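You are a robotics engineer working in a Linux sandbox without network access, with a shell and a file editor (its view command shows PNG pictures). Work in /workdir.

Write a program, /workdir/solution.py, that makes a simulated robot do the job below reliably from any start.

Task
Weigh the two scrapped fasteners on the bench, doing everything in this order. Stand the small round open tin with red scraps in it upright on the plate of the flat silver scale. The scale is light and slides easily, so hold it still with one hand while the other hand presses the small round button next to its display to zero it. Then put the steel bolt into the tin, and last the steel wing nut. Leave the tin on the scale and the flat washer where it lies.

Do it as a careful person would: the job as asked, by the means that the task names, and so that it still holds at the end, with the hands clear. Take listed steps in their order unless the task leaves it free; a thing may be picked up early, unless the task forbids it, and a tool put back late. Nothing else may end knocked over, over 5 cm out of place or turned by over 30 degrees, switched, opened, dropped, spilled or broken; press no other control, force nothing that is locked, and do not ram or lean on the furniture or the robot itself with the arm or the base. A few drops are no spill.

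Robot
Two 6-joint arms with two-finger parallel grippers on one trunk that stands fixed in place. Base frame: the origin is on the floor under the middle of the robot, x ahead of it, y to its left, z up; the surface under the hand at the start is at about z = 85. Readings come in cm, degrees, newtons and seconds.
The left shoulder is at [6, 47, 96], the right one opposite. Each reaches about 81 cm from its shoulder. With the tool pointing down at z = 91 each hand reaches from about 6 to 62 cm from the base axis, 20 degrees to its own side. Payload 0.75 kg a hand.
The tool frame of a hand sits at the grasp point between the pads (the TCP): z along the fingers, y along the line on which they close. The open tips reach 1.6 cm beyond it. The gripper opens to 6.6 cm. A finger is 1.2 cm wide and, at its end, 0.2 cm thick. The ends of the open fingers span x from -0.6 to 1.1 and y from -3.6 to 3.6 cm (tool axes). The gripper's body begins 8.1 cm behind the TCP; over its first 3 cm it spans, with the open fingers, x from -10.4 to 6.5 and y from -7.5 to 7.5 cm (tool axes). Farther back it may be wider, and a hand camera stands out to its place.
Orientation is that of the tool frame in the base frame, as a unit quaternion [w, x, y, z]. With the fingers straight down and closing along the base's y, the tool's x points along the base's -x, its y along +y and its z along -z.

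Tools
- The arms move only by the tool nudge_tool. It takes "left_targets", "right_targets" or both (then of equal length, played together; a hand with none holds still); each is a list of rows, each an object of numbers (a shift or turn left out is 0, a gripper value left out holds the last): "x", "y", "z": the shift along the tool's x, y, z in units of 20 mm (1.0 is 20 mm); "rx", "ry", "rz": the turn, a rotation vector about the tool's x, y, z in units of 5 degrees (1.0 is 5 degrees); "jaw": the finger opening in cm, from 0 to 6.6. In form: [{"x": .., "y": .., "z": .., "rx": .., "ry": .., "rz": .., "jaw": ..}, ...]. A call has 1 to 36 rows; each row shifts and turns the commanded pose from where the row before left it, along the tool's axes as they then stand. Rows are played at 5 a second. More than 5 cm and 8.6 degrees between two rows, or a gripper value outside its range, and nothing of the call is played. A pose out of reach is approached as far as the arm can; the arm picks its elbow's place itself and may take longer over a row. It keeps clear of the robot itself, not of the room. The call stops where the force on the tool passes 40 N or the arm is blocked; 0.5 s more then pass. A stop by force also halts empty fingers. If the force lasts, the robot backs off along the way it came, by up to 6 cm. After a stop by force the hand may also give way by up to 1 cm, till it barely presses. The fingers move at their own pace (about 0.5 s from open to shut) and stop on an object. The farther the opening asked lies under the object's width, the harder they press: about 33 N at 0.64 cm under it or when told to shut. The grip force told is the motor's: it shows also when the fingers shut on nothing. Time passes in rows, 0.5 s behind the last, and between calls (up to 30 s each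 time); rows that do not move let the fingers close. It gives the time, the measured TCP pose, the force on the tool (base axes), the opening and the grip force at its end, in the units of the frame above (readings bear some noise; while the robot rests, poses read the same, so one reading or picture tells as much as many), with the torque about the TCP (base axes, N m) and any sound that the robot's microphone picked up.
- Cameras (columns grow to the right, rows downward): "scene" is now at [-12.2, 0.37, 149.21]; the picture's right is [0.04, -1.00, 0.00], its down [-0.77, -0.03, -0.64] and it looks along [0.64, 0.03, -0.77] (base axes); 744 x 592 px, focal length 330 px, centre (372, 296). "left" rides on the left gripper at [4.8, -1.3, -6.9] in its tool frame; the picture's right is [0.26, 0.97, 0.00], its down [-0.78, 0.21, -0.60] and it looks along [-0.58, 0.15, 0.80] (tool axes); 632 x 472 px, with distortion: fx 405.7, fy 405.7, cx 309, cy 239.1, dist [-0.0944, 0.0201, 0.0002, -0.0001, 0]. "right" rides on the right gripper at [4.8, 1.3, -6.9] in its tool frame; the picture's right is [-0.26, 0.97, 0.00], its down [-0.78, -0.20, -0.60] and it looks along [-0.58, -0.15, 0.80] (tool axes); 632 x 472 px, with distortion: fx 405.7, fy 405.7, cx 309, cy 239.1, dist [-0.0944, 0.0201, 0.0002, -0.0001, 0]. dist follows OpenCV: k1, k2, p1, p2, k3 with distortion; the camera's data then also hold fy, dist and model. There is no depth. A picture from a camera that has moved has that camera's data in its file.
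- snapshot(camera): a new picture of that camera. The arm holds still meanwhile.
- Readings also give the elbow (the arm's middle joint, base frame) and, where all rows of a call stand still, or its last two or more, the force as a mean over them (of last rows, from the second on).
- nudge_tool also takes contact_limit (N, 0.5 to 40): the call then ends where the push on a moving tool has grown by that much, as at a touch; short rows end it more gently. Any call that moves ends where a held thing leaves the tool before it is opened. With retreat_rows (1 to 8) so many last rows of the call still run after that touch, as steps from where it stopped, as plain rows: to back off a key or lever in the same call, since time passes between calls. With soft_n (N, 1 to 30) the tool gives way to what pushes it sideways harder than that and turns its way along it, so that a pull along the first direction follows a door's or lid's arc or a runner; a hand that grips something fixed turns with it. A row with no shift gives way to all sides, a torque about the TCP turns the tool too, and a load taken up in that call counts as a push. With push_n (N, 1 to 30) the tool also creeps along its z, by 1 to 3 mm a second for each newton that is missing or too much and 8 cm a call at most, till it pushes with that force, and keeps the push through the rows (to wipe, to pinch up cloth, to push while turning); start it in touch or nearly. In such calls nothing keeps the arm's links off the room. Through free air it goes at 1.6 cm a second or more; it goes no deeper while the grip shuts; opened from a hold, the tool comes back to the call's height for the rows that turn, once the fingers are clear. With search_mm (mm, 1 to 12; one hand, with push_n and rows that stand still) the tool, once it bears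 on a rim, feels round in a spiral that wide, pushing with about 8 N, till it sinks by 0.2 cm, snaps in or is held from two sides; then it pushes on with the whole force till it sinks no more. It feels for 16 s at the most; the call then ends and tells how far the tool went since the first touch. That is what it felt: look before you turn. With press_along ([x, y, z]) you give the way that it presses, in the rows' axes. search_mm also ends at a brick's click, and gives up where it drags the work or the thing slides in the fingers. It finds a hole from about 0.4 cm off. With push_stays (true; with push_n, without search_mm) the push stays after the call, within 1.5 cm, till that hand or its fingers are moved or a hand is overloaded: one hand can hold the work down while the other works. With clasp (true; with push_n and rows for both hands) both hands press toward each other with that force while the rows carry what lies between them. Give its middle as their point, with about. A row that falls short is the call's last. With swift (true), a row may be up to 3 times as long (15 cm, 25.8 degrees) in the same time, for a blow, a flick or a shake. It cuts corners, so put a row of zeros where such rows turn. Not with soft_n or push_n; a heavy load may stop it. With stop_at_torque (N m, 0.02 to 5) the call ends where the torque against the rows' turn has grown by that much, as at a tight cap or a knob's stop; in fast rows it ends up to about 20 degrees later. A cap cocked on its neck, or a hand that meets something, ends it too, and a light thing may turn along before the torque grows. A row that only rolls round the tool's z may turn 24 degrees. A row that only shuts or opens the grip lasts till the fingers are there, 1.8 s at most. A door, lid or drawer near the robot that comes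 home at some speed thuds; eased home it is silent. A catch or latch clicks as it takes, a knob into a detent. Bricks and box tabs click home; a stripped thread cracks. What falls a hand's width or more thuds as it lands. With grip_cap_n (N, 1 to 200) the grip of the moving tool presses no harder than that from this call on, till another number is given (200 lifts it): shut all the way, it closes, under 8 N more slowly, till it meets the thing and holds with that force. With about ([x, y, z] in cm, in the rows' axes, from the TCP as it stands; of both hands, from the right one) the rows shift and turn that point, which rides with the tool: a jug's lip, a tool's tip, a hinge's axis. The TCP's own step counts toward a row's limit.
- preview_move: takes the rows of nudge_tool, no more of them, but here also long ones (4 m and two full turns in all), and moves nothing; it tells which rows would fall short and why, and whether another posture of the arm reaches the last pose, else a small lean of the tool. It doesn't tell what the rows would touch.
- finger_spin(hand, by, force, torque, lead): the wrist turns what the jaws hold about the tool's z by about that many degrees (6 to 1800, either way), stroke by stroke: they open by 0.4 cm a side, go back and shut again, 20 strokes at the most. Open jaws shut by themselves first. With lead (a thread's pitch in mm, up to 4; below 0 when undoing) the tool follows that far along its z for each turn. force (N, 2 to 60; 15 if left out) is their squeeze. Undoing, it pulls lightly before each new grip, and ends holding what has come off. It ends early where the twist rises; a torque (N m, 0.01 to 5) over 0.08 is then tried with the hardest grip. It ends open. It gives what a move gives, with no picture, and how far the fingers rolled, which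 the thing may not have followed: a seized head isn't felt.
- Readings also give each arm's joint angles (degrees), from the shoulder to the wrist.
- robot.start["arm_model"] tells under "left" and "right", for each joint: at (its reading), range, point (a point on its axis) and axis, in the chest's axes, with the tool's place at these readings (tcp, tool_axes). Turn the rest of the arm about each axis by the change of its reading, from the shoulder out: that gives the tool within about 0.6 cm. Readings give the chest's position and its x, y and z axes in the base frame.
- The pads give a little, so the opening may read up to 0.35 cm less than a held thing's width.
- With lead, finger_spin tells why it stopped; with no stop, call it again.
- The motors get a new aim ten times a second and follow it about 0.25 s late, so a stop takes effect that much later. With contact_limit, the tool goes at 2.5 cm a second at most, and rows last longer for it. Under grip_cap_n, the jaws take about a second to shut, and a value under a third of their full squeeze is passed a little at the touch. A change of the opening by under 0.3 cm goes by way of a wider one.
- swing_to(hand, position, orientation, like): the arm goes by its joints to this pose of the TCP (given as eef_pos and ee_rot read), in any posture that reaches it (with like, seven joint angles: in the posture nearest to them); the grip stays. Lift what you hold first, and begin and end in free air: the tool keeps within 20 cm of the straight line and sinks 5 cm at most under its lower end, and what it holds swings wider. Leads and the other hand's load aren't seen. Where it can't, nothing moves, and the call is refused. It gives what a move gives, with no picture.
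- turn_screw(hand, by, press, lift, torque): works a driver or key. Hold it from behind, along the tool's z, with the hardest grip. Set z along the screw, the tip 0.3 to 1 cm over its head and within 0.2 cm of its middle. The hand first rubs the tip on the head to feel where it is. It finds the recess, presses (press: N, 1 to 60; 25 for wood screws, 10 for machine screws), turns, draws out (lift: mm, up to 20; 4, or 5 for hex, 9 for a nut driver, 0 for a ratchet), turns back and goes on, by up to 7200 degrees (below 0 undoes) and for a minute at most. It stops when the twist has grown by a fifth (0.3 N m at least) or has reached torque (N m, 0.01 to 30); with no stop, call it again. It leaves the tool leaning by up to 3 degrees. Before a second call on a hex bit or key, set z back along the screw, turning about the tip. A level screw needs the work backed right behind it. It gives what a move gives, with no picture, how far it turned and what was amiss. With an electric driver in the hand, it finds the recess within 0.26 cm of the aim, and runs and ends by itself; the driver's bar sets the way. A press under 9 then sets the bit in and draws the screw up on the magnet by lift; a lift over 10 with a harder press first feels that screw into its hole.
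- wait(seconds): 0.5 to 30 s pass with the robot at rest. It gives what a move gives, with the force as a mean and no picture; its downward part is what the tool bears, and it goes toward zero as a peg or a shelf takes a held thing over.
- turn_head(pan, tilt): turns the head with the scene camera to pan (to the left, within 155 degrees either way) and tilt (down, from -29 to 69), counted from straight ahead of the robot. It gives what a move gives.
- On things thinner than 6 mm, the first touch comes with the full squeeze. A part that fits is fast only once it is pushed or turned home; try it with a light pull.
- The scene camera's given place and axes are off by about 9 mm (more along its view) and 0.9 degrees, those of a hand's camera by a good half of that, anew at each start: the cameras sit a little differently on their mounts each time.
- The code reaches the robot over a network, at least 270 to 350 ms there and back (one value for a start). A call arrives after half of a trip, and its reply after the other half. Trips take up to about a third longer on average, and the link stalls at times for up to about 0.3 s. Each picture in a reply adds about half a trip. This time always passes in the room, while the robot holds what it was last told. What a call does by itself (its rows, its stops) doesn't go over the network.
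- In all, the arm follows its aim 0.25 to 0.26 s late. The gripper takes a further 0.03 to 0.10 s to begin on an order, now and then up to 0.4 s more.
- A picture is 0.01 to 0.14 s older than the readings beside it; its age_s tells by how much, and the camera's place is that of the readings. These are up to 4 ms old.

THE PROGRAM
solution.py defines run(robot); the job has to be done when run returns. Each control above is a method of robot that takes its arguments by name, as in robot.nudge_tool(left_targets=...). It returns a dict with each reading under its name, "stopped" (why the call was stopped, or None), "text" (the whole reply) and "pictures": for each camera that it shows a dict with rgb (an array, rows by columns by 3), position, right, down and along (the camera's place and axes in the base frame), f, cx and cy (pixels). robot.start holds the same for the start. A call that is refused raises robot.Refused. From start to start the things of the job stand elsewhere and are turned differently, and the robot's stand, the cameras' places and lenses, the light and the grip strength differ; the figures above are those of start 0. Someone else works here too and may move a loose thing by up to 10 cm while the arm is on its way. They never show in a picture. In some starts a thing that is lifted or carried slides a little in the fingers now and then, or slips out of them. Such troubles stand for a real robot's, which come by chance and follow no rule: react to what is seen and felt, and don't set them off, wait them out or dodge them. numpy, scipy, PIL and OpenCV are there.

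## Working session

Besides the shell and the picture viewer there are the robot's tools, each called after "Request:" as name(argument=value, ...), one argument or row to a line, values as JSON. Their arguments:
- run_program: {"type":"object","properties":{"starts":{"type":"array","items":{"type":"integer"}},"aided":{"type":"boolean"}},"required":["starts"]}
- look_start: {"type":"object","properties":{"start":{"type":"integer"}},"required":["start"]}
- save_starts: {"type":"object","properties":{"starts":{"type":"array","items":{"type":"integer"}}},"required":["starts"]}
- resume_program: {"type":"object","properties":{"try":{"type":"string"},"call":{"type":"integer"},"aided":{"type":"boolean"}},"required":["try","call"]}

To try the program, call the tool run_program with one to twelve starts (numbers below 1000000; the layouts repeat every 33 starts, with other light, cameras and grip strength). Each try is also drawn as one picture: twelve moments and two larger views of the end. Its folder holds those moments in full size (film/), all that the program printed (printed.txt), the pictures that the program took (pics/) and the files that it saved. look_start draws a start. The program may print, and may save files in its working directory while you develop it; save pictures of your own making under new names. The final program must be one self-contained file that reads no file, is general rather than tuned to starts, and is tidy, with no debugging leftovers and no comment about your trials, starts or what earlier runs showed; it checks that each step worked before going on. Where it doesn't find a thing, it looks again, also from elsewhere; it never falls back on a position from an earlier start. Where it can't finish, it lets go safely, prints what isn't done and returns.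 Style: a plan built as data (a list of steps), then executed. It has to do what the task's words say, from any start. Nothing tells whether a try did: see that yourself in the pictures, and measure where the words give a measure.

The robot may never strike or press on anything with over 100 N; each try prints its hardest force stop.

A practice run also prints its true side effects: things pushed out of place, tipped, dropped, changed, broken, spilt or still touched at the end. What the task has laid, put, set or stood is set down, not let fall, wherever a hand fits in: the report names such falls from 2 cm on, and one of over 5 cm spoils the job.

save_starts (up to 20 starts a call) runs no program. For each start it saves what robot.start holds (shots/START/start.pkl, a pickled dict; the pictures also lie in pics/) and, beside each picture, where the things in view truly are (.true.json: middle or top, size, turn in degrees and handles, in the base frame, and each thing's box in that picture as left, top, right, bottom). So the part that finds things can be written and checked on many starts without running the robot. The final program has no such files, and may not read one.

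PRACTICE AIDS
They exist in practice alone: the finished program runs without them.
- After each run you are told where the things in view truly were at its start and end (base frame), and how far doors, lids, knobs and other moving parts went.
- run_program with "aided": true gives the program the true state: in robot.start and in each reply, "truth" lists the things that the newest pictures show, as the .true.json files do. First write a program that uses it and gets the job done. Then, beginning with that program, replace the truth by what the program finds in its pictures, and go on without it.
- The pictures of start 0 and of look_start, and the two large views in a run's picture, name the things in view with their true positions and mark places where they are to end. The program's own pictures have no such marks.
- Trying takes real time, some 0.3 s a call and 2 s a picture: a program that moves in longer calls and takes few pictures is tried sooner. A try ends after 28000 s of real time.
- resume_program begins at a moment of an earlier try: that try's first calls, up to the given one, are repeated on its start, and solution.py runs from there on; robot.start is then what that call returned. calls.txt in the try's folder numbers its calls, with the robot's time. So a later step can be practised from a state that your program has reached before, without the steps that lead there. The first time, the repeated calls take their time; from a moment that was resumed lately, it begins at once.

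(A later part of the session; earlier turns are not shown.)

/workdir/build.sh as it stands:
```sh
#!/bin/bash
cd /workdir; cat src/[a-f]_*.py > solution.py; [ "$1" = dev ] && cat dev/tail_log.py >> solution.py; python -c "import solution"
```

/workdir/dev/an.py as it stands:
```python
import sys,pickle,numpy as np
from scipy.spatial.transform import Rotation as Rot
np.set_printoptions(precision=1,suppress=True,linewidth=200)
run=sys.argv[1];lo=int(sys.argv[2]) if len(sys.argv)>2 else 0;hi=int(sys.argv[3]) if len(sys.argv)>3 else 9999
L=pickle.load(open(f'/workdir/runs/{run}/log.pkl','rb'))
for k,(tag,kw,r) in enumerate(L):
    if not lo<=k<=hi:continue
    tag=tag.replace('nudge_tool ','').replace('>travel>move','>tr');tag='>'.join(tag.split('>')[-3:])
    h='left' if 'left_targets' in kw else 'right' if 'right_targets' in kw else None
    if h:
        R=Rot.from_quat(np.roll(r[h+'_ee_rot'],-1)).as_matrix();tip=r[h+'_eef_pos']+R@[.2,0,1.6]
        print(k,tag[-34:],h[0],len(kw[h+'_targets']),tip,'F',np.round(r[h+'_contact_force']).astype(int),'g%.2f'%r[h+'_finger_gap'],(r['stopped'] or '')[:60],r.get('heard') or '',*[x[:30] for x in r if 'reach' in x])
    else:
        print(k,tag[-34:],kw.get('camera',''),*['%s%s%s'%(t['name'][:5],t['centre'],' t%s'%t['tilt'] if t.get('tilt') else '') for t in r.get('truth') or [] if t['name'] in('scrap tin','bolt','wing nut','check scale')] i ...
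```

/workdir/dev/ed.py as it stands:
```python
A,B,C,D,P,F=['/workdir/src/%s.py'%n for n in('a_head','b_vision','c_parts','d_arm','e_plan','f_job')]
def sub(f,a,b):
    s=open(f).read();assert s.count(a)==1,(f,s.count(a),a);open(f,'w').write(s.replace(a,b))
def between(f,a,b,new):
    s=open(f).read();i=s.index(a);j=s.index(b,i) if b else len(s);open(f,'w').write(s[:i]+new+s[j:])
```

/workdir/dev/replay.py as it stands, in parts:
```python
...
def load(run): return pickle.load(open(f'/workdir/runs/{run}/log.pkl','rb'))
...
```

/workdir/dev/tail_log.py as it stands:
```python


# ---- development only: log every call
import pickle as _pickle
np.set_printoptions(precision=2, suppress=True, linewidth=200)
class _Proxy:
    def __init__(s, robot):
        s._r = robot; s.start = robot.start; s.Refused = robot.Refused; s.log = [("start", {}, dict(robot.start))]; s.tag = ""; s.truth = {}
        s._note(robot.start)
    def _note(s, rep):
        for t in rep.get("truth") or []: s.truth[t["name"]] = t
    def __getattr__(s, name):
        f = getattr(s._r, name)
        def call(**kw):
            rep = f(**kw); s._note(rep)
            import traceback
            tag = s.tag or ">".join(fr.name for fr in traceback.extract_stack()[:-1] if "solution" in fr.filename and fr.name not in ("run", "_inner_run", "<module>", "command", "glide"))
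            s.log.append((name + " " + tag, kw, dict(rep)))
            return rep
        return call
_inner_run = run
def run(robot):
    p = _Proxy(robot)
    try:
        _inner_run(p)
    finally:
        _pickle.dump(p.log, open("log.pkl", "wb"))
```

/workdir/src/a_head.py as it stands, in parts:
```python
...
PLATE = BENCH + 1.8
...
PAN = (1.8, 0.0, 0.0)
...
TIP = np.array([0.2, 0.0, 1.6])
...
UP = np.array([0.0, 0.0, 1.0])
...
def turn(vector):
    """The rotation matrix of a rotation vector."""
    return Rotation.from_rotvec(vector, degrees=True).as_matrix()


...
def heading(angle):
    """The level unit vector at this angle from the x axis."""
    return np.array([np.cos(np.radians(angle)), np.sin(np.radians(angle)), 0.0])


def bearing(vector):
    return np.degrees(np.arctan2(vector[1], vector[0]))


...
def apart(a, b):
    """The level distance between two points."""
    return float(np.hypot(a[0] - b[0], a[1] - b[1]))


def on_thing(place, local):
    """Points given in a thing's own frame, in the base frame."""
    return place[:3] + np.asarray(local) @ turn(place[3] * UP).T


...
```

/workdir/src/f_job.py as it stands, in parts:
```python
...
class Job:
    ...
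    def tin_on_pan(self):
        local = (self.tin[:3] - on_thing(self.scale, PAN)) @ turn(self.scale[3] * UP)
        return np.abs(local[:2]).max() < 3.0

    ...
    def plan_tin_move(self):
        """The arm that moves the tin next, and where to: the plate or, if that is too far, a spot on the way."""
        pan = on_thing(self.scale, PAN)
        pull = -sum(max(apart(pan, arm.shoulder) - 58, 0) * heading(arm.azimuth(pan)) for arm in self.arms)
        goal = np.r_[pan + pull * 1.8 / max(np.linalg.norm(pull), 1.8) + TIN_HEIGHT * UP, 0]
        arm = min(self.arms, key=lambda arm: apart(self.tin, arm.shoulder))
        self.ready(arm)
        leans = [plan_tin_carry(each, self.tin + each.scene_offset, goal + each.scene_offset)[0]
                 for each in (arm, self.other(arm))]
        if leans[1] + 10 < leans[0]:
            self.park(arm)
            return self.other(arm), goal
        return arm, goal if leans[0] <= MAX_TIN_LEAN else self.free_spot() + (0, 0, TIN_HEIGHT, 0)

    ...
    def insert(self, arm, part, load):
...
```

Request:
run_program(
  starts=[171,175,183,184,186,189],
  aided=true,
)

```text
start 171: the program ran to its end; ended at 338 s after 185 calls; force stops 0; side effects: none; picture: runs/013_start171/film.png
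truly, at the start (base frame, cm): scrap tin middle [41.2, 19.7, 88.5], turned 125.0 degrees; check scale pan top [55.0, -9.2, 86.8], turned -98.0 degrees; check scale middle [53.2, -8.9, 85.9], turned -98.0 degrees; check scale tare button middle [43.9, -13.1, 86.9], slid to -0.0 (shut 0.0, open 0.2); bolt middle [29.5, -33.6, 85.9], turned -147.0 degrees; wing nut middle [41.7, -25.9, 86.0], turned -164.0 degrees; washer middle [27.0, 7.7, 85.1], turned -90.0 degrees; used post cap middle [41.2, 19.7, 86.0], turned 125.0 degrees; used post cap middle [43.2, 20.4, 86.0], turned 125.0 degrees; right bench drawer middle [37.9, 10.0, 71.9], slid to 0.0 (shut 0.0, open 38.0)
truly, at the end (base frame, cm): scrap tin middle [52.9, -8.2, 90.3], turned 168.0 degrees; check scale middle [53.2, -8.9, 85.9], turned -98.0 degrees; check scale tare button middle [43.9, -13.1, 86.9], slid to -0.0 (shut 0.0, open 0.2); dark tray middle [61.5, 53.0, 87.5], turned -88.0 degrees
truly, parts that move: check scale tare button slides from 0 (shut) to 2 (open) mm: -0 at the start, -0 to 2 on the way, -0 at the end; right bench drawer slides from 0 (shut) to 380 (open) mm: 0 at the start, 0 to 0 on the way, 0 at the end; lane dial turns from -135 (shut) to 135 (open) degrees: -135 at the start, -135 to -135 on the way, -135 at the end; direction dial turns from -40 (shut) to 40 (open) degrees: 40 at the start, 40 to 40 on the way, 40 at the end; power switch of the date coder turns from 8 (shut) to -8 (open) degrees: 8 at the start, 8 to 8 on the way, 8 at the end; clamp dial turns from -40 (shut) to 40 (open) degrees: -40 at the start, -40 to -40 on the way, -40 at the end; START key slides from 0 (shut) to 5 (open) mm: -0 at the start, -0 to -0 on the way, -0 at the end; main switch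 of the conveyor turns from -40 (shut) to 40 (open) degrees: -40 at the start, -40 to -40 on the way, -40 at the end
Done: stand the tin on the scale
Done: hold the scale and zero it
Done: put the bolt into the tin
Done: put the wing nut into the tin
Done: leave the tin on the scale with the hands clear

start 175: the program ran to its end; ended at 244 s after 151 calls; force stops 0; side effects: none; picture: runs/013_start175/film.png
truly, at the start (base frame, cm): scrap tin middle [29.4, 21.3, 88.5], turned -39.0 degrees; check scale pan top [36.7, -5.1, 86.8], turned -75.0 degrees; check scale middle [35.0, -5.6, 85.9], turned -75.0 degrees; check scale tare button middle [28.1, -13.2, 86.9], slid to -0.0 (shut 0.0, open 0.2); bolt middle [33.1, -35.1, 85.9], turned -168.0 degrees; wing nut middle [48.5, -20.0, 86.0], turned -138.0 degrees; washer middle [27.0, 12.1, 85.1], turned -90.0 degrees; used post cap middle [27.7, 20.1, 86.0], turned -39.0 degrees; used post cap middle [29.4, 21.3, 86.0], turned -39.0 degrees; used post cap middle [31.1, 22.5, 86.0], turned -39.0 degrees; right bench drawer middle [37.9, 5.0, 71.9], slid to 0.0 (shut 0.0, open 38.0)
truly, at the end (base frame, cm): scrap tin middle [36.1, -4.2, 90.3], turned -82.0 degrees; check scale middle [35.0, -5.6, 85.9], turned -75.0 degrees; check scale tare button middle [28.1, -13.2, 86.9], slid to -0.0 (shut 0.0, open 0.2); bolt middle [37.2, -4.5, 88.0], turned -115.0 degrees; wing nut middle [34.8, -3.5, 88.5], turned -117.0 degrees; dark tray middle [61.5, 48.0, 87.5], turned -88.0 degrees
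truly, parts that move: check scale tare button slides from 0 (shut) to 2 (open) mm: -0 at the start, -0 to 2 on the way, -0 at the end; right bench drawer slides from 0 (shut) to 380 (open) mm: 0 at the start, 0 to 0 on the way, 0 at the end; lane dial turns from -135 (shut) to 135 (open) degrees: -135 at the start, -135 to -135 on the way, -135 at the end; direction dial turns from -40 (shut) to 40 (open) degrees: 40 at the start, 40 to 40 on the way, 40 at the end; START key slides from 0 (shut) to 5 (open) mm: -0 at the start, -0 to -0 on the way, -0 at the end; STOP key slides from 0 (shut) to 5 (open) mm: -0 at the start, -0 to -0 on the way, -0 at the end; clamp dial turns from -40 (shut) to 40 (open) degrees: -40 at the start, -40 to -40 on the way, -40 at the end; power switch of the date coder turns from 8 (shut) to -8 (open) degrees: 8 at the start, 8 to 8 on the way, 8 at the end
Done: stand the tin on the scale
Done: hold the scale and zero it
Done: put the bolt into the tin
Done: put the wing nut into the tin
Done: leave the tin on the scale with the hands clear

start 183: the program ran to its end; ended at 293 s after 172 calls; force stops 0; side effects: none; picture: runs/013_start183/film.png
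truly, at the start (base frame, cm): scrap tin middle [31.0, 31.7, 88.5], turned -175.0 degrees; check scale pan top [34.6, -6.2, 86.8], turned -84.0 degrees; check scale middle [32.8, -6.4, 85.9], turned -84.0 degrees; check scale tare button middle [24.8, -12.7, 86.9], slid to -0.0 (shut 0.0, open 0.2); bolt middle [35.0, -29.8, 85.9], turned 99.0 degrees; wing nut middle [41.2, -32.1, 86.0], turned -31.0 degrees; washer middle [27.0, 17.0, 85.1], turned -90.0 degrees; used post cap middle [31.0, 31.7, 86.0], turned -175.0 degrees; used post cap middle [31.4, 33.7, 86.0], turned -175.0 degrees; right bench drawer middle [37.9, 10.0, 71.9], slid to 0.0 (shut 0.0, open 38.0)
truly, at the end (base frame, cm): scrap tin middle [34.1, -4.4, 90.3], turned 154.0 degrees; check scale middle [32.8, -6.4, 85.9], turned -84.0 degrees; check scale tare button middle [24.8, -12.7, 86.9], slid to -0.0 (shut 0.0, open 0.2); bolt middle [33.5, -4.4, 89.2], turned 52.0 degrees; washer middle [27.0, 17.0, 85.1], turned -90.0 degrees; dark tray middle [61.5, 53.0, 87.5], turned -89.0 degrees
truly, parts that move: check scale tare button slides from 0 (shut) to 2 (open) mm: -0 at the start, -0 to 2 on the way, -0 at the end; right bench drawer slides from 0 (shut) to 380 (open) mm: 0 at the start, 0 to 0 on the way, 0 at the end; direction dial turns from -40 (shut) to 40 (open) degrees: 40 at the start, 40 to 40 on the way, 40 at the end; START key slides from 0 (shut) to 5 (open) mm: -0 at the start, -0 to -0 on the way, -0 at the end; lane dial turns from -135 (shut) to 135 (open) degrees: -135 at the start, -135 to -135 on the way, -135 at the end; STOP key slides from 0 (shut) to 5 (open) mm: -0 at the start, -0 to -0 on the way, -0 at the end
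Done: stand the tin on the scale
Done: hold the scale and zero it
Trying to put the bolt into the tin: the bolt isn't where it was seen
Done: put the bolt into the tin
Done: put the wing nut into the tin
Done: leave the tin on the scale with the hands clear

start 184: the program ran to its end; ended at 283 s after 168 calls; force stops 0; side effects: none; picture: runs/013_start184/film.png
truly, at the start (base frame, cm): scrap tin middle [25.5, 16.4, 88.5], turned -38.0 degrees; check scale pan top [51.3, -3.5, 86.8], turned -71.0 degrees; check scale middle [49.6, -4.1, 85.9], turned -71.0 degrees; check scale tare button middle [43.2, -12.1, 86.9], slid to -0.0 (shut 0.0, open 0.2); bolt middle [46.4, -35.2, 85.9], turned -158.0 degrees; wing nut middle [35.6, -29.4, 86.0], turned -177.0 degrees; washer middle [27.0, 8.3, 85.1], turned -90.0 degrees; used post cap middle [23.8, 15.2, 86.0], turned -38.0 degrees; used post cap middle [25.5, 16.4, 86.0], turned -38.0 degrees; used post cap middle [27.2, 17.6, 86.0], turned -38.0 degrees; right bench drawer middle [37.9, 5.0, 71.9], slid to 0.0 (shut 0.0, open 38.0)
truly, at the end (base frame, cm): scrap tin middle [49.9, -2.5, 90.3], turned -54.0 degrees; check scale middle [49.6, -4.1, 85.9], turned -71.0 degrees; check scale tare button middle [43.3, -12.1, 86.9], slid to -0.0 (shut 0.0, open 0.2); dark tray middle [61.5, 48.0, 87.5], turned -88.0 degrees
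truly, parts that move: check scale tare button slides from 0 (shut) to 2 (open) mm: -0 at the start, -0 to 2 on the way, -0 at the end; right bench drawer slides from 0 (shut) to 380 (open) mm: 0 at the start, 0 to 0 on the way, 0 at the end; lane dial turns from -135 (shut) to 135 (open) degrees: -135 at the start, -135 to -135 on the way, -135 at the end; power switch of the date coder turns from 8 (shut) to -8 (open) degrees: 8 at the start, 8 to 8 on the way, 8 at the end; direction dial turns from -40 (shut) to 40 (open) degrees: 40 at the start, 40 to 40 on the way, 40 at the end; START key slides from 0 (shut) to 5 (open) mm: -0 at the start, -0 to -0 on the way, -0 at the end; STOP key slides from 0 (shut) to 5 (open) mm: -0 at the start, -0 to -0 on the way, -0 at the end; main switch of the conveyor turns from -40 (shut) to 40 (open) degrees: -40 at the start, -40 to -40 on the way, -40 at the end
Done: stand the tin on the scale
Done: hold the scale and zero it
Trying to put the bolt into the tin: the bolt isn't where it was seen
Done: put the bolt into the tin
Done: put the wing nut into the tin
Done: leave the tin on the scale with the hands clear

start 186: the program ran to its end; ended at 279 s after 164 calls; force stops 0; side effects: none; picture: runs/013_start186/film.png
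truly, at the start (base frame, cm): scrap tin middle [35.7, 26.1, 88.5], turned 112.0 degrees; check scale pan top [36.2, 8.7, 86.8], turned -94.0 degrees; check scale middle [34.4, 8.8, 85.9], turned -94.0 degrees; check scale tare button middle [25.4, 3.9, 86.9], slid to -0.0 (shut 0.0, open 0.2); bolt middle [33.3, -17.5, 85.9], turned -71.0 degrees; wing nut middle [51.8, -18.4, 86.0], turned -103.0 degrees; used post cap middle [33.6, 25.9, 86.0], turned 112.0 degrees; used post cap middle [35.7, 26.1, 86.0], turned 112.0 degrees; washer middle [27.0, 25.2, 85.1], turned -90.0 degrees; used post cap middle [37.8, 26.3, 86.0], turned 112.0 degrees; right bench drawer middle [37.9, 5.0, 71.9], slid to 0.0 (shut 0.0, open 38.0)
truly, at the end (base frame, cm): scrap tin middle [34.8, 5.8, 90.3], turned 109.0 degrees; check scale middle [34.4, 8.8, 85.9], turned -94.0 degrees; check scale tare button middle [25.4, 3.9, 86.9], slid to -0.0 (shut 0.0, open 0.2); bolt middle [35.0, 5.8, 88.9], turned -126.0 degrees; wing nut middle [36.7, 4.4, 88.4], turned -117.0 degrees; washer middle [27.0, 25.2, 85.1], turned -90.0 degrees; dark tray middle [61.5, 48.0, 87.5], turned -88.0 degrees
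truly, parts that move: check scale tare button slides from 0 (shut) to 2 (open) mm: -0 at the start, -0 to 2 on the way, -0 at the end; right bench drawer slides from 0 (shut) to 380 (open) mm: 0 at the start, 0 to 0 on the way, 0 at the end; lane dial turns from -135 (shut) to 135 (open) degrees: -135 at the start, -135 to -135 on the way, -135 at the end; direction dial turns from -40 (shut) to 40 (open) degrees: 40 at the start, 40 to 40 on the way, 40 at the end; START key slides from 0 (shut) to 5 (open) mm: -0 at the start, -0 to -0 on the way, -0 at the end; clamp dial turns from -40 (shut) to 40 (open) degrees: -40 at the start, -40 to -40 on the way, -40 at the end; STOP key slides from 0 (shut) to 5 (open) mm: -0 at the start, -0 to -0 on the way, -0 at the end; power switch of the date coder turns from 8 (shut) to -8 (open) degrees: 8 at the start, 8 to 8 on the way, 8 at the end
Done: stand the tin on the scale
Done: hold the scale and zero it
Done: put the bolt into the tin
Done: put the wing nut into the tin
Done: leave the tin on the scale with the hands clear

start 189: the program ran to its end; ended at 271 s after 155 calls; force stops 0; side effects: none; picture: runs/013_start189/film.png
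truly, at the start (base frame, cm): scrap tin middle [30.9, 51.1, 88.5], turned 118.0 degrees; check scale pan top [44.8, 15.6, 86.8], turned -90.0 degrees; check scale middle [43.0, 15.6, 85.9], turned -90.0 degrees; check scale tare button middle [34.4, 10.1, 86.9], slid to -0.0 (shut 0.0, open 0.2); bolt middle [30.0, -0.5, 85.9], turned -112.0 degrees; wing nut middle [40.0, -1.9, 86.0], turned 38.0 degrees; washer middle [27.0, 34.6, 85.1], turned -90.0 degrees; used post cap middle [28.9, 50.7, 86.0], turned 118.0 degrees; used post cap middle [30.9, 51.1, 86.0], turned 118.0 degrees; used post cap middle [32.9, 51.5, 86.0], turned 118.0 degrees
truly, at the end (base frame, cm): scrap tin middle [43.9, 13.0, 90.3], turned 109.0 degrees; check scale middle [43.0, 15.6, 85.9], turned -90.0 degrees; check scale tare button middle [34.4, 10.1, 86.9], slid to -0.0 (shut 0.0, open 0.2); bolt middle [43.6, 13.5, 89.0], turned -57.0 degrees; wing nut middle [42.5, 12.4, 89.3], turned -173.0 degrees; washer middle [27.0, 34.6, 85.1], turned -90.0 degrees; dark tray middle [61.5, 48.0, 87.5], turned -88.0 degrees
truly, parts that move: check scale tare button slides from 0 (shut) to 2 (open) mm: -0 at the start, -0 to 2 on the way, -0 at the end; right bench drawer slides from 0 (shut) to 380 (open) mm: 0 at the start, 0 to 0 on the way, 0 at the end; power switch of the date coder turns from 8 (shut) to -8 (open) degrees: 8 at the start, 8 to 8 on the way, 8 at the end
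Done: stand the tin on the scale
Done: hold the scale and zero it
Done: put the bolt into the tin
Done: put the wing nut into the tin
Done: leave the tin on the scale with the hands clear
```

```bash
cd /workdir && python dev/audit.py runs/013_* | cut -c1-420; python - <<'E'
import json,glob
f=sorted(glob.glob('/workdir/shots/0/pics/*scene*.true.json'))[0]
d=json.load(open(f))
for t in (d if isinstance(d,list) else d.get('things',d)):
    if 'scale' in t['name']: print(t)
E
```

```text
start171 20:gripl 0.35 z89.2 L5 | 31:down z89.5 L5 | 53:gripr 0.29 z89.3 L4 | 63:down z90.5 L7 | 96:click | 128:gripr 0.86 z85.1 L2 | 141:in z89.7 L18 | 163:gripr 1.18 z85.1 L3 | 177:in z89.3 L16 | 177:g nut->[55.1 -7.8 87.8] | END olt:IN nut:IN
start175 19:gripl 0.21 z89.3 L3 | 28:down z91.2 L3 | 57:click | 88:gripr 0.84 z85.0 L1 | 102:in z88.8 L2 | 124:gripr 1.19 z85.1 L2 | 143:in z88.6 L2 | 143:g nut->[35.2 -3.7 89. ] | END olt:IN nut:IN
start183 18:gripl 0.22 z89.4 L6 | 38:down z91.9 L6 | 69:click | 92:bolt->[ 30.4 -32.1  85.9] | 93:bolt->[ 26.8 -34.2  85.9] | 112:gripr 0.84 z85.0 L2 | 125:in z88.7 L2 | 147:gripr 1.18 z85.0 L2 | 164:in z88.4 L2 | 165:g nut->[34.3 -6.3 88.2] | END olt:IN nut:IN
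start184 19:gripl 0.25 z89.9 L25 | 30:down z91.4 L24 | 64:click | 88:bolt->[ 46.8 -29.1  85.9] | 107:gripr 0.84 z85.0 L0 | 120:in z90.1 L19 | 120:bolt->[49.2 -1.6 88.8] | 143:gripr 1.18 z85.0 L1 | 159:in z89.3 L21 | END olt:IN nut:IN
start186 17:gripl 0.29 z89.4 L4 | 27:down z91.1 L4 | 59:click | 88:gripr 0.86 z85.0 L1 | 107:in z89.5 L17 | 122:g nut->[ 59.8 -23.1  86. ] | 141:gripr 1.18 z85.1 L7 | 155:in z88.6 L15 | 156:g nut->[36.7  4.4 88.4] | END olt:IN nut:IN
start189 17:gripl 0.22 z89.5 L3 | 26:down z91.3 L3 | 58:click | 94:gripl 0.83 z85.1 L1 | 110:in z88.7 L1 | 133:gripl 1.15 z85.2 L7 | 147:in z89.4 L1 | 147:g nut->[42.5 12.5 89.3] | END olt:IN nut:IN
{'name': 'check scale pan', 'top': [30.3, -5.6, 86.8], 'size': [14.6, 14.0], 'yaw': -91.0}
{'name': 'check scale', 'centre': [28.5, -5.6, 85.9], 'size': [17.0, 22.0, 1.8], 'yaw': -91.0, 'tilt': 0, 'foot_top_z': [85.0, 86.8], 'box': [366, 299, 447, 386]}
{'name': 'check scale tare button', 'centre': [19.8, -11.0, 86.9], 'handles': [[19.8, -11.0, 87.1]], 'moves': 'slides', 'axis': [0.0, 0.0, -1.0], 'now': -0.0, 'shut_open': [0.0, 0.2], 'box': [428, 370, 437, 378]}
```

```bash
cd /workdir && cat > dev/t_place.py <<'E'
import sys;sys.path.insert(0,'/workdir/dev')
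from replay import *
for run in sys.argv[1:]:
    run=run.split('/')[-1];L=load(run);T={};ev=[]
    for k,(tag,kw,r) in enumerate(L):
        for t in r.get('truth') or []: T[t['name']]=t
        h='left' if 'left_targets' in kw else 'right'
        if 'carry_tin>grip' in tag or 'carry_tin>set_down>let_go' in tag:
            R=Rotation.from_quat(np.roll(r[h+'_ee_rot'],-1)).as_matrix();tip=r[h+'_eef_pos']+R@TIP
            if 'grip' in tag: c=np.array(T['scrap tin']['centre']);g=(c-tip)@R
            else: ev=(h,R,tip,g)
        if 'zero_scale>sight_scale' in tag and ev: break
    if not ev: continue
    h,R,tip,g=ev;c=np.array(T['scrap tin']['centre']);s=T['check scale'];sc=np.r_[s['centre'][:2],PLATE,s['yaw']+90];pan=on_thing(sc,PAN)
    pull=-sum(max(apart(pan,sh)-58,0)*heading(bearing(pan-sh)) for sh in np.array([[6,47,96],[6,-47,96.]]))
    goal=pan+pull*1.8/max(np.linalg.norm(pull),1.8);e=(c-goal)*[1,1,0];inw=R[:,1]*np.sign(((c-tip)@R)[1])
    print(run[-3:],h[0],'off',((c-pan)@turn(sc[3]*UP))[:2],'err',e[:2],'inward %.1f radial %.1f'%(e@inw,e@heading(bearing(c-[6,47*(1 if h=='left' else -1),0]))),'tool grip',g[:2],'end',((c-tip)@R)[:2])
E
python dev/t_place.py runs/01[0-3]_*; python dev/an.py 013_start183 18 39 | cut -c1-100
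```

```text
116 l off [-1.42  0.15] err [0.42 0.39] inward 0.5 radial 0.0 tool grip [1.04 4.41] end [0.6  4.09]
119 l off [-0.28 -2.34] err [ 0.08 -0.64] inward 0.2 radial 0.5 tool grip [ 0.29 -3.82] end [ 0.08 -4.12]
124 l off [-1.75 -0.13] err [-0.01  0.12] inward -0.1 radial -0.1 tool grip [-0.16  4.54] end [0.03 4.15]
t78 l off [-1.55 -1.51] err [-0.22 -0.3 ] inward -0.3 radial 0.0 tool grip [0.12 4.26] end [0.03 4.12]
t81 l off [-1.96 -0.27] err [-0.06 -0.79] inward -0.4 radial 0.5 tool grip [1.41 3.84] end [1.84 4.48]
137 l off [-1.99 -0.58] err [-0.35 -0.05] inward -0.4 radial -0.2 tool grip [-0.51  3.99] end [-0.76  3.76]
139 l off [-1.12 -0.71] err [0.32 0.51] inward -0.1 radial -0.1 tool grip [0.22 3.84] end [0.12 3.75]
143 l off [-0.37 -2.16] err [ 0.17 -0.48] inward 0.0 radial 0.5 tool grip [0.25 3.94] end [0.11 4.55]
145 l off [-1.26 -1.52] err [-0.37 -0.8 ] inward -0.5 radial 0.5 tool grip [0.42 3.82] end [0.71 4.01]
146 l off [-1.3 -2.1] err [-0.22 -0.66] inward -0.2 radial 0.4 tool grip [0.4  4.42] end [0.49 4.3 ]
148 l off [-1.08 -2.04] err [ 0.13 -0.81] inward 0.6 radial 0.7 tool grip [ 0.08 -4.39] end [ 0.12 -3.89]
154 l off [-1.51 -0.8 ] err [-0.19  0.23] inward -0.1 radial -0.3 tool grip [-0.06  4.22] end [-0.66  3.82]
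155 l off [-1.06 -1.79] err [ 0.14 -0.36] inward 0.0 radial 0.4 tool grip [0.49 4.04] end [0.4  4.13]
143 l off [-0.71 -1.8 ] err [-0.13 -0.08] inward -0.1 radial -0.0 tool grip [0.35 3.92] end [0.21 4.52]
154 l off [-1.56 -0.44] err [-0.39  0.53] inward -0.2 radial -0.7 tool grip [0.01 4.28] end [-0.67  3.8 ]
165 l off [ 0.   -0.07] err [ 0.   -0.07] inward 0.0 radial 0.1 tool grip [-0.    3.96] end [-0.17  3.98]
167 l off [-0.64  1.05] err [ 0.09 -0.36] inward 0.1 radial 0.4 tool grip [0.74 4.2 ] end [0.96 4.09]
171 r off [-1.53  0.95] err [0.08 0.1 ] inward 0.1 radial 0.1 tool grip [-0.21 -4.35] end [ 0.05 -4.18]
174 l off [-1.01  1.27] err [ 0.12 -0.13] inward 0.2 radial 0.2 tool grip [0.64 3.86] end [0.52 3.65]
171 r off [-1.46  1.16] err [0.18 0.3 ] inward 0.3 radial 0.3 tool grip [-0.25 -4.31] end [-0.05 -4.26]
175 l off [-0.54  1.22] err [ 0.08 -0.52] inward 0.2 radial 0.5 tool grip [-0.    4.33] end [0.14 4.18]
183 l off [-0.3   1.85] err [0.36 0.23] inward 0.3 radial -0.0 tool grip [0.86 4.54] end [1.31 4.4 ]
184 l off [-0.84  1.57] err [0.37 0.55] inward 0.5 radial -0.2 tool grip [1.76 4.57] end [1.59 4.28]
186 l off [-0.93 -2.35] err [-0.24 -0.69] inward -0.4 radial 0.4 tool grip [-0.22  4.11] end [-0.22  3.97]
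189 l off [-0.7 -2.6] err [ 0.25 -1.07] inward -0.1 radial 0.9 tool grip [-0.01  4.11] end [-0.38  3.99]
18 carry_tin>grip>set_jaw l 1 [26.8 29.4 89.4] F [-1 -2 10] g0.22  
19 stand_tin>carry_tin>move l 4 [26.4 29.9 92.8] F [  0  -1 -12] g0.19  
20 stand_tin>carry_tin>move l 2 [26.7 29.6 94. ] F [  1  -1 -12] g0.19  
21 stand_tin>carry_tin>move l 11 [26.9  9.2 95.9] F [-7 16 -6] g0.19  
22 stand_tin>carry_tin>move l 1 [26.5  8.8 94.3] F [-4  8  1] g0.19  
23 stand_tin>carry_tin>move l 12 [29.4 -4.8 94.3] F [-13  31  -9] g0.19  
24 hot stand_tin>carry_tin>scene_view scene scrap[34.0, -4.5, 92.0] t1 check[32.8, -6.4, 85.9] bolt[
25 set_down>land>move l 3 [29.2 -4.7 92.6] F [ 12 -29   9] g0.19  
26 set_down>land>move l 1 [29.1 -4.6 92.6] F [ 13 -31   5] g0.19  
27 set_down>land>move l 1 [29.  -4.5 93. ] F [ 13 -31   3] g0.19  
28 set_down>land>lower l 2 [29.1 -4.7 92.5] F [ 12 -31   5] g0.19  
29 set_down>land>lower l 1 [29.1 -4.7 92.5] F [ 12 -30   7] g0.19  
30 set_down>land>lower l 1 [29.2 -4.7 92.5] F [  6 -17   4] g0.19  
31 set_down>land>lower l 1 [29.2 -4.7 92.5] F [-2 -1  0] g0.19  
32 set_down>land>lower l 1 [29.2 -4.6 92.5] F [-7 13 -2] g0.19  
33 set_down>land>lower l 1 [29.2 -4.6 92.5] F [-13  27  -4] g0.19  
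34 set_down>land>lower l 1 [29.3 -4.6 92.5] F [-12  27   2] g0.19  
35 set_down>land>lower l 1 [29.4 -4.7 92.5] F [  7 -18  22] g0.19  
36 set_down>land>touch_down l 6 [29.4 -4.7 92.5] F [  8 -19  22] g0.19  
37 set_down>land>touch_down l 6 [29.4 -4.7 92.5] F [  8 -19  21] g0.19  
38 set_down>let_go>set_jaw l 1 [29.4 -4.7 91.9] F [ 2 -5  7] g3.41  
39 carry_tin>set_down>move l 6 [29.2 -4.3 95.3] F [-12  30  -9] g3.41  
```

```bash
cd /workdir && python - <<'E'
import sys;sys.path.insert(0,'dev')
from ed import *
sub(F,"pull * 1.8 / max(np.linalg.norm(pull), 1.8)","pull * 1.5 / max(np.linalg.norm(pull), 1.5)")
sub(F,"return np.abs(local[:2]).max() < 3.0","return np.abs(local[:2]).max() < 3.2")
E
./build.sh dev
```

```text
(no output)
```

Request:
run_program(
  starts=[191,193,194,195,196,197],
  aided=true,
)

```text
start 191: the program ran to its end; ended at 274 s after 155 calls; force stops 0; side effects: none; picture: runs/014_start191/film.png
truly, at the start (base frame, cm): scrap tin middle [33.5, 23.1, 88.5], turned 119.0 degrees; check scale pan top [49.0, 2.6, 86.8], turned -79.0 degrees; check scale middle [47.2, 2.3, 85.9], turned -79.0 degrees; check scale tare button middle [39.8, -4.7, 86.9], slid to -0.0 (shut 0.0, open 0.2); bolt middle [34.6, -31.6, 85.9], turned 132.0 degrees; wing nut middle [43.8, -11.5, 86.0], turned -51.0 degrees; washer middle [27.0, 13.9, 85.1], turned -90.0 degrees; used post cap middle [31.5, 22.6, 86.0], turned 119.0 degrees; used post cap middle [33.5, 23.1, 86.0], turned 119.0 degrees; used post cap middle [35.5, 23.5, 86.0], turned 119.0 degrees; right bench drawer middle [37.9, -5.0, 71.9], slid to 0.0 (shut 0.0, open 38.0)
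truly, at the end (base frame, cm): scrap tin middle [47.9, 1.5, 90.3], turned 85.0 degrees; check scale middle [47.2, 2.3, 85.9], turned -79.0 degrees; check scale tare button middle [39.8, -4.7, 86.9], slid to -0.0 (shut 0.0, open 0.2); wing nut middle [49.3, 1.2, 88.5], turned -96.0 degrees; sample battery middle [55.3, 71.4, 89.6], turned -88.0 degrees; washer middle [27.0, 13.9, 85.1], turned -90.0 degrees
truly, parts that move: check scale tare button slides from 0 (shut) to 2 (open) mm: -0 at the start, -0 to 2 on the way, -0 at the end; right bench drawer slides from 0 (shut) to 380 (open) mm: 0 at the start, 0 to 0 on the way, 0 at the end; power switch of the date coder turns from 8 (shut) to -8 (open) degrees: 8 at the start, 8 to 8 on the way, 8 at the end; lane dial turns from -135 (shut) to 135 (open) degrees: -135 at the start, -135 to -135 on the way, -135 at the end
Done: stand the tin on the scale
Done: hold the scale and zero it
Done: put the bolt into the tin
Done: put the wing nut into the tin
Done: leave the tin on the scale with the hands clear

start 193: the program ran to its end; ended at 321 s after 188 calls; force stops 0; side effects: post cap tipped; post cap tipped; picture: runs/014_start193/film.png
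truly, at the start (base frame, cm): scrap tin middle [30.1, 34.9, 88.5], turned -34.0 degrees; check scale pan top [45.1, 3.5, 86.8], turned -109.0 degrees; check scale middle [43.4, 4.1, 85.9], turned -109.0 degrees; check scale tare button middle [33.5, 1.8, 86.9], slid to -0.0 (shut 0.0, open 0.2); bolt middle [37.1, -27.3, 85.9], turned 60.0 degrees; wing nut middle [57.5, -16.8, 86.0], turned 109.0 degrees; washer middle [32.0, 23.9, 85.1], turned -90.0 degrees; used post cap middle [30.1, 34.9, 86.0], turned -34.0 degrees; used post cap middle [31.7, 36.2, 86.0], turned -34.0 degrees; right bench drawer middle [42.9, 0.0, 71.9], slid to 0.0 (shut 0.0, open 38.0)
truly, at the end (base frame, cm): scrap tin middle [43.9, 2.4, 90.3], turned -54.0 degrees; check scale middle [43.4, 4.1, 85.9], turned -109.0 degrees; check scale tare button middle [33.5, 1.7, 86.9], slid to -0.0 (shut 0.0, open 0.2); washer middle [32.0, 23.9, 85.1], turned -90.0 degrees
truly, parts that move: check scale tare button slides from 0 (shut) to 2 (open) mm: -0 at the start, -0 to 2 on the way, -0 at the end; right bench drawer slides from 0 (shut) to 380 (open) mm: 0 at the start, 0 to 0 on the way, 0 at the end; lane dial turns from -135 (shut) to 135 (open) degrees: -135 at the start, -135 to -135 on the way, -135 at the end; direction dial turns from -40 (shut) to 40 (open) degrees: 40 at the start, 40 to 40 on the way, 40 at the end; START key slides from 0 (shut) to 5 (open) mm: -0 at the start, -0 to -0 on the way, -0 at the end; power switch of the date coder turns from 8 (shut) to -8 (open) degrees: 8 at the start, 8 to 8 on the way, 8 at the end; clamp dial turns from -40 (shut) to 40 (open) degrees: -40 at the start, -40 to -40 on the way, -40 at the end; main switch of the conveyor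 turns from -40 (shut) to 40 (open) degrees: -40 at the start, -40 to -40 on the way, -40 at the end
Done: stand the tin on the scale
Done: hold the scale and zero it
Trying to put the bolt into the tin: the right arm was stopped: stopped in row 1 (right hand): the held thing left the tool; the commanded pose is now the measured one
Done: put the bolt into the tin
Done: put the wing nut into the tin
Done: leave the tin on the scale with the hands clear

start 194: the program ran to its end; ended at 285 s after 160 calls; force stops 0; side effects: none; picture: runs/014_start194/film.png
truly, at the start (base frame, cm): scrap tin middle [28.6, 24.2, 88.5], turned -81.0 degrees; check scale pan top [47.8, 1.0, 86.8], turned -73.0 degrees; check scale middle [46.1, 0.5, 85.9], turned -73.0 degrees; check scale tare button middle [39.4, -7.2, 86.9], slid to -0.0 (shut 0.0, open 0.2); bolt middle [34.6, -28.1, 85.9], turned 158.0 degrees; wing nut middle [54.8, -24.0, 86.0], turned -88.0 degrees; washer middle [27.0, 16.8, 85.1], turned -90.0 degrees; used post cap middle [30.7, 23.9, 86.0], turned -81.0 degrees; used post cap middle [28.6, 24.2, 86.0], turned -81.0 degrees; used post cap middle [26.5, 24.5, 86.0], turned -81.0 degrees; right bench drawer middle [37.9, -5.0, 71.9], slid to 0.0 (shut 0.0, open 38.0)
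truly, at the end (base frame, cm): scrap tin middle [46.5, 0.1, 90.3], turned -128.0 degrees; check scale middle [46.1, 0.5, 85.9], turned -73.0 degrees; check scale tare button middle [39.4, -7.2, 86.9], slid to -0.0 (shut 0.0, open 0.2); washer middle [27.0, 16.8, 85.1], turned -90.0 degrees; sample battery middle [55.3, 71.4, 89.6], turned -88.0 degrees; dark tray middle [61.5, 38.0, 87.5], turned -88.0 degrees
truly, parts that move: check scale tare button slides from 0 (shut) to 2 (open) mm: -0 at the start, -0 to 2 on the way, -0 at the end; right bench drawer slides from 0 (shut) to 380 (open) mm: 0 at the start, 0 to 0 on the way, 0 at the end; power switch of the date coder turns from 8 (shut) to -8 (open) degrees: 8 at the start, 8 to 8 on the way, 8 at the end; lane dial turns from -135 (shut) to 135 (open) degrees: -135 at the start, -135 to -135 on the way, -135 at the end; direction dial turns from -40 (shut) to 40 (open) degrees: 40 at the start, 40 to 40 on the way, 40 at the end; START key slides from 0 (shut) to 5 (open) mm: -0 at the start, -0 to -0 on the way, -0 at the end; clamp dial turns from -40 (shut) to 40 (open) degrees: -40 at the start, -40 to -40 on the way, -40 at the end; main switch of the conveyor turns from -40 (shut) to 40 (open) degrees: -40 at the start, -40 to -40 on the way, -40 at the end
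Done: stand the tin on the scale
Done: hold the scale and zero it
Done: put the bolt into the tin
Done: put the wing nut into the tin
Done: leave the tin on the scale with the hands clear

start 195: the program ran to its end; ended at 412 s after 238 calls; force stops 1, the hardest at 40 N; side effects: none; picture: runs/014_start195/film.png
truly, at the start (base frame, cm): scrap tin middle [42.5, 47.8, 88.5], turned 177.0 degrees; check scale pan top [47.4, 15.0, 86.8], turned -78.0 degrees; check scale middle [45.6, 14.6, 85.9], turned -78.0 degrees; check scale tare button middle [38.4, 7.4, 86.9], slid to -0.0 (shut 0.0, open 0.2); bolt middle [45.9, -20.3, 85.9], turned -25.0 degrees; wing nut middle [53.5, -14.0, 86.0], turned 115.0 degrees; washer middle [32.0, 31.9, 85.1], turned -90.0 degrees; used post cap middle [42.5, 47.8, 86.0], turned 177.0 degrees; used post cap middle [43.2, 49.8, 86.0], turned 177.0 degrees; right bench drawer middle [42.9, 5.0, 71.9], slid to 0.0 (shut 0.0, open 38.0)
truly, at the end (base frame, cm): scrap tin middle [46.3, 13.8, 90.3], turned 172.0 degrees; check scale pan top [47.4, 15.0, 86.8], turned -78.0 degrees; check scale middle [45.6, 14.6, 85.9], turned -78.0 degrees; check scale tare button middle [38.4, 7.4, 86.9], slid to -0.0 (shut 0.0, open 0.2); bolt middle [46.4, 14.7, 88.9], turned -51.0 degrees; wing nut middle [45.0, 13.6, 89.4], turned -133.0 degrees; washer middle [32.0, 31.9, 85.1], turned -90.0 degrees
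truly, parts that move: check scale tare button slides from 0 (shut) to 2 (open) mm: -0 at the start, -0 to 2 on the way, -0 at the end; right bench drawer slides from 0 (shut) to 380 (open) mm: 0 at the start, 0 to 0 on the way, 0 at the end; lane dial turns from -135 (shut) to 135 (open) degrees: -135 at the start, -135 to -135 on the way, -135 at the end; direction dial turns from -40 (shut) to 40 (open) degrees: 40 at the start, 40 to 40 on the way, 40 at the end; START key slides from 0 (shut) to 5 (open) mm: -0 at the start, -0 to -0 on the way, -0 at the end; power switch of the date coder turns from 8 (shut) to -8 (open) degrees: 8 at the start, 8 to 8 on the way, 8 at the end; clamp dial turns from -40 (shut) to 40 (open) degrees: -40 at the start, -40 to -40 on the way, -40 at the end
Done: stand the tin on the scale
Done: hold the scale and zero it
Done: put the bolt into the tin
Done: put the wing nut into the tin
Done: leave the tin on the scale with the hands clear

start 196: the program ran to its end; ended at 275 s after 156 calls; force stops 1, the hardest at 40 N; side effects: none; picture: runs/014_start196/film.png
truly, at the start (base frame, cm): scrap tin middle [32.4, 23.7, 88.5], turned 122.0 degrees; check scale pan top [50.8, -6.0, 86.8], turned -76.0 degrees; check scale middle [49.1, -6.4, 85.9], turned -76.0 degrees; check scale tare button middle [42.1, -13.9, 86.9], slid to -0.0 (shut 0.0, open 0.2); bolt middle [28.4, -41.4, 85.9], turned 34.0 degrees; wing nut middle [49.2, -36.3, 86.0], turned -115.0 degrees; washer middle [27.0, 5.1, 85.1], turned -90.0 degrees; used post cap middle [32.4, 23.7, 86.0], turned 122.0 degrees; used post cap middle [34.4, 24.2, 86.0], turned 122.0 degrees; right bench drawer middle [37.9, 5.0, 71.9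], slid to 0.0 (shut 0.0, open 38.0)
truly, at the end (base frame, cm): scrap tin middle [48.5, -4.6, 90.3], turned 109.0 degrees; check scale middle [49.1, -6.4, 85.9], turned -76.0 degrees; check scale tare button middle [42.2, -13.9, 86.9], slid to -0.0 (shut 0.0, open 0.2); dark tray middle [61.5, 48.0, 87.5], turned -88.0 degrees
truly, parts that move: check scale tare button slides from 0 (shut) to 2 (open) mm: -0 at the start, -0 to 2 on the way, -0 at the end; right bench drawer slides from 0 (shut) to 380 (open) mm: 0 at the start, 0 to 0 on the way, 0 at the end; lane dial turns from -135 (shut) to 135 (open) degrees: -135 at the start, -135 to -135 on the way, -135 at the end; power switch of the date coder turns from 8 (shut) to -8 (open) degrees: 8 at the start, 8 to 8 on the way, 8 at the end; direction dial turns from -40 (shut) to 40 (open) degrees: 40 at the start, 40 to 40 on the way, 40 at the end; clamp dial turns from -40 (shut) to 40 (open) degrees: -40 at the start, -40 to -40 on the way, -40 at the end; START key slides from 0 (shut) to 5 (open) mm: -0 at the start, -0 to -0 on the way, -0 at the end; STOP key slides from 0 (shut) to 5 (open) mm: -0 at the start, -0 to -0 on the way, -0 at the end
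Done: stand the tin on the scale
Done: hold the scale and zero it
Done: put the bolt into the tin
Done: put the wing nut into the tin
Done: leave the tin on the scale with the hands clear

start 197: the program ran to its end; ended at 269 s after 168 calls; force stops 1, the hardest at 40 N; side effects: none; picture: runs/014_start197/film.png
truly, at the start (base frame, cm): scrap tin middle [27.3, 23.6, 88.5], turned -103.0 degrees; check scale pan top [37.6, -9.7, 86.8], turned -56.0 degrees; check scale middle [36.1, -10.7, 85.9], turned -56.0 degrees; check scale tare button middle [32.0, -20.1, 86.9], slid to -0.0 (shut 0.0, open 0.2); bolt middle [32.1, -34.3, 85.9], turned 169.0 degrees; wing nut middle [45.5, -38.0, 86.0], turned -45.0 degrees; dark tray middle [61.5, 53.0, 87.5], turned -88.0 degrees; used post cap middle [27.3, 23.6, 86.0], turned -103.0 degrees; used post cap middle [29.1, 22.6, 86.0], turned -103.0 degrees; washer middle [27.0, 7.9, 85.1], turned -90.0 degrees
truly, at the end (base frame, cm): scrap tin middle [37.5, -8.6, 90.3], turned -149.0 degrees; check scale middle [36.1, -10.7, 85.9], turned -56.0 degrees; check scale tare button middle [32.0, -20.1, 86.9], slid to -0.0 (shut 0.0, open 0.2); dark tray middle [61.5, 53.0, 87.5], turned -88.0 degrees
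truly, parts that move: check scale tare button slides from 0 (shut) to 2 (open) mm: -0 at the start, -0 to 2 on the way, -0 at the end; right bench drawer slides from 0 (shut) to 380 (open) mm: 0 at the start, 0 to 0 on the way, 0 at the end; lane dial turns from -135 (shut) to 135 (open) degrees: -135 at the start, -135 to -135 on the way, -135 at the end; START key slides from 0 (shut) to 5 (open) mm: -0 at the start, -0 to -0 on the way, -0 at the end; direction dial turns from -40 (shut) to 40 (open) degrees: 40 at the start, 40 to 40 on the way, 40 at the end; STOP key slides from 0 (shut) to 5 (open) mm: -0 at the start, -0 to -0 on the way, -0 at the end; emergency stop slides from 0 (shut) to 8 (open) mm: 0 at the start, 0 to 0 on the way, 0 at the end; main switch of the conveyor turns from -40 (shut) to 40 (open) degrees: -40 at the start, -40 to -40 on the way, -40 at the end
Done: stand the tin on the scale
Done: hold the scale and zero it
Trying to put the bolt into the tin: the right arm was stopped: stopped in row 1 (right hand): the force on the tool passed its limit at 40 N (the readings are from after the stop); the commanded pose is now the measured one
Done: put the bolt into the tin
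Done: put the wing nut into the tin
Done: leave the tin on the scale with the hands clear
```

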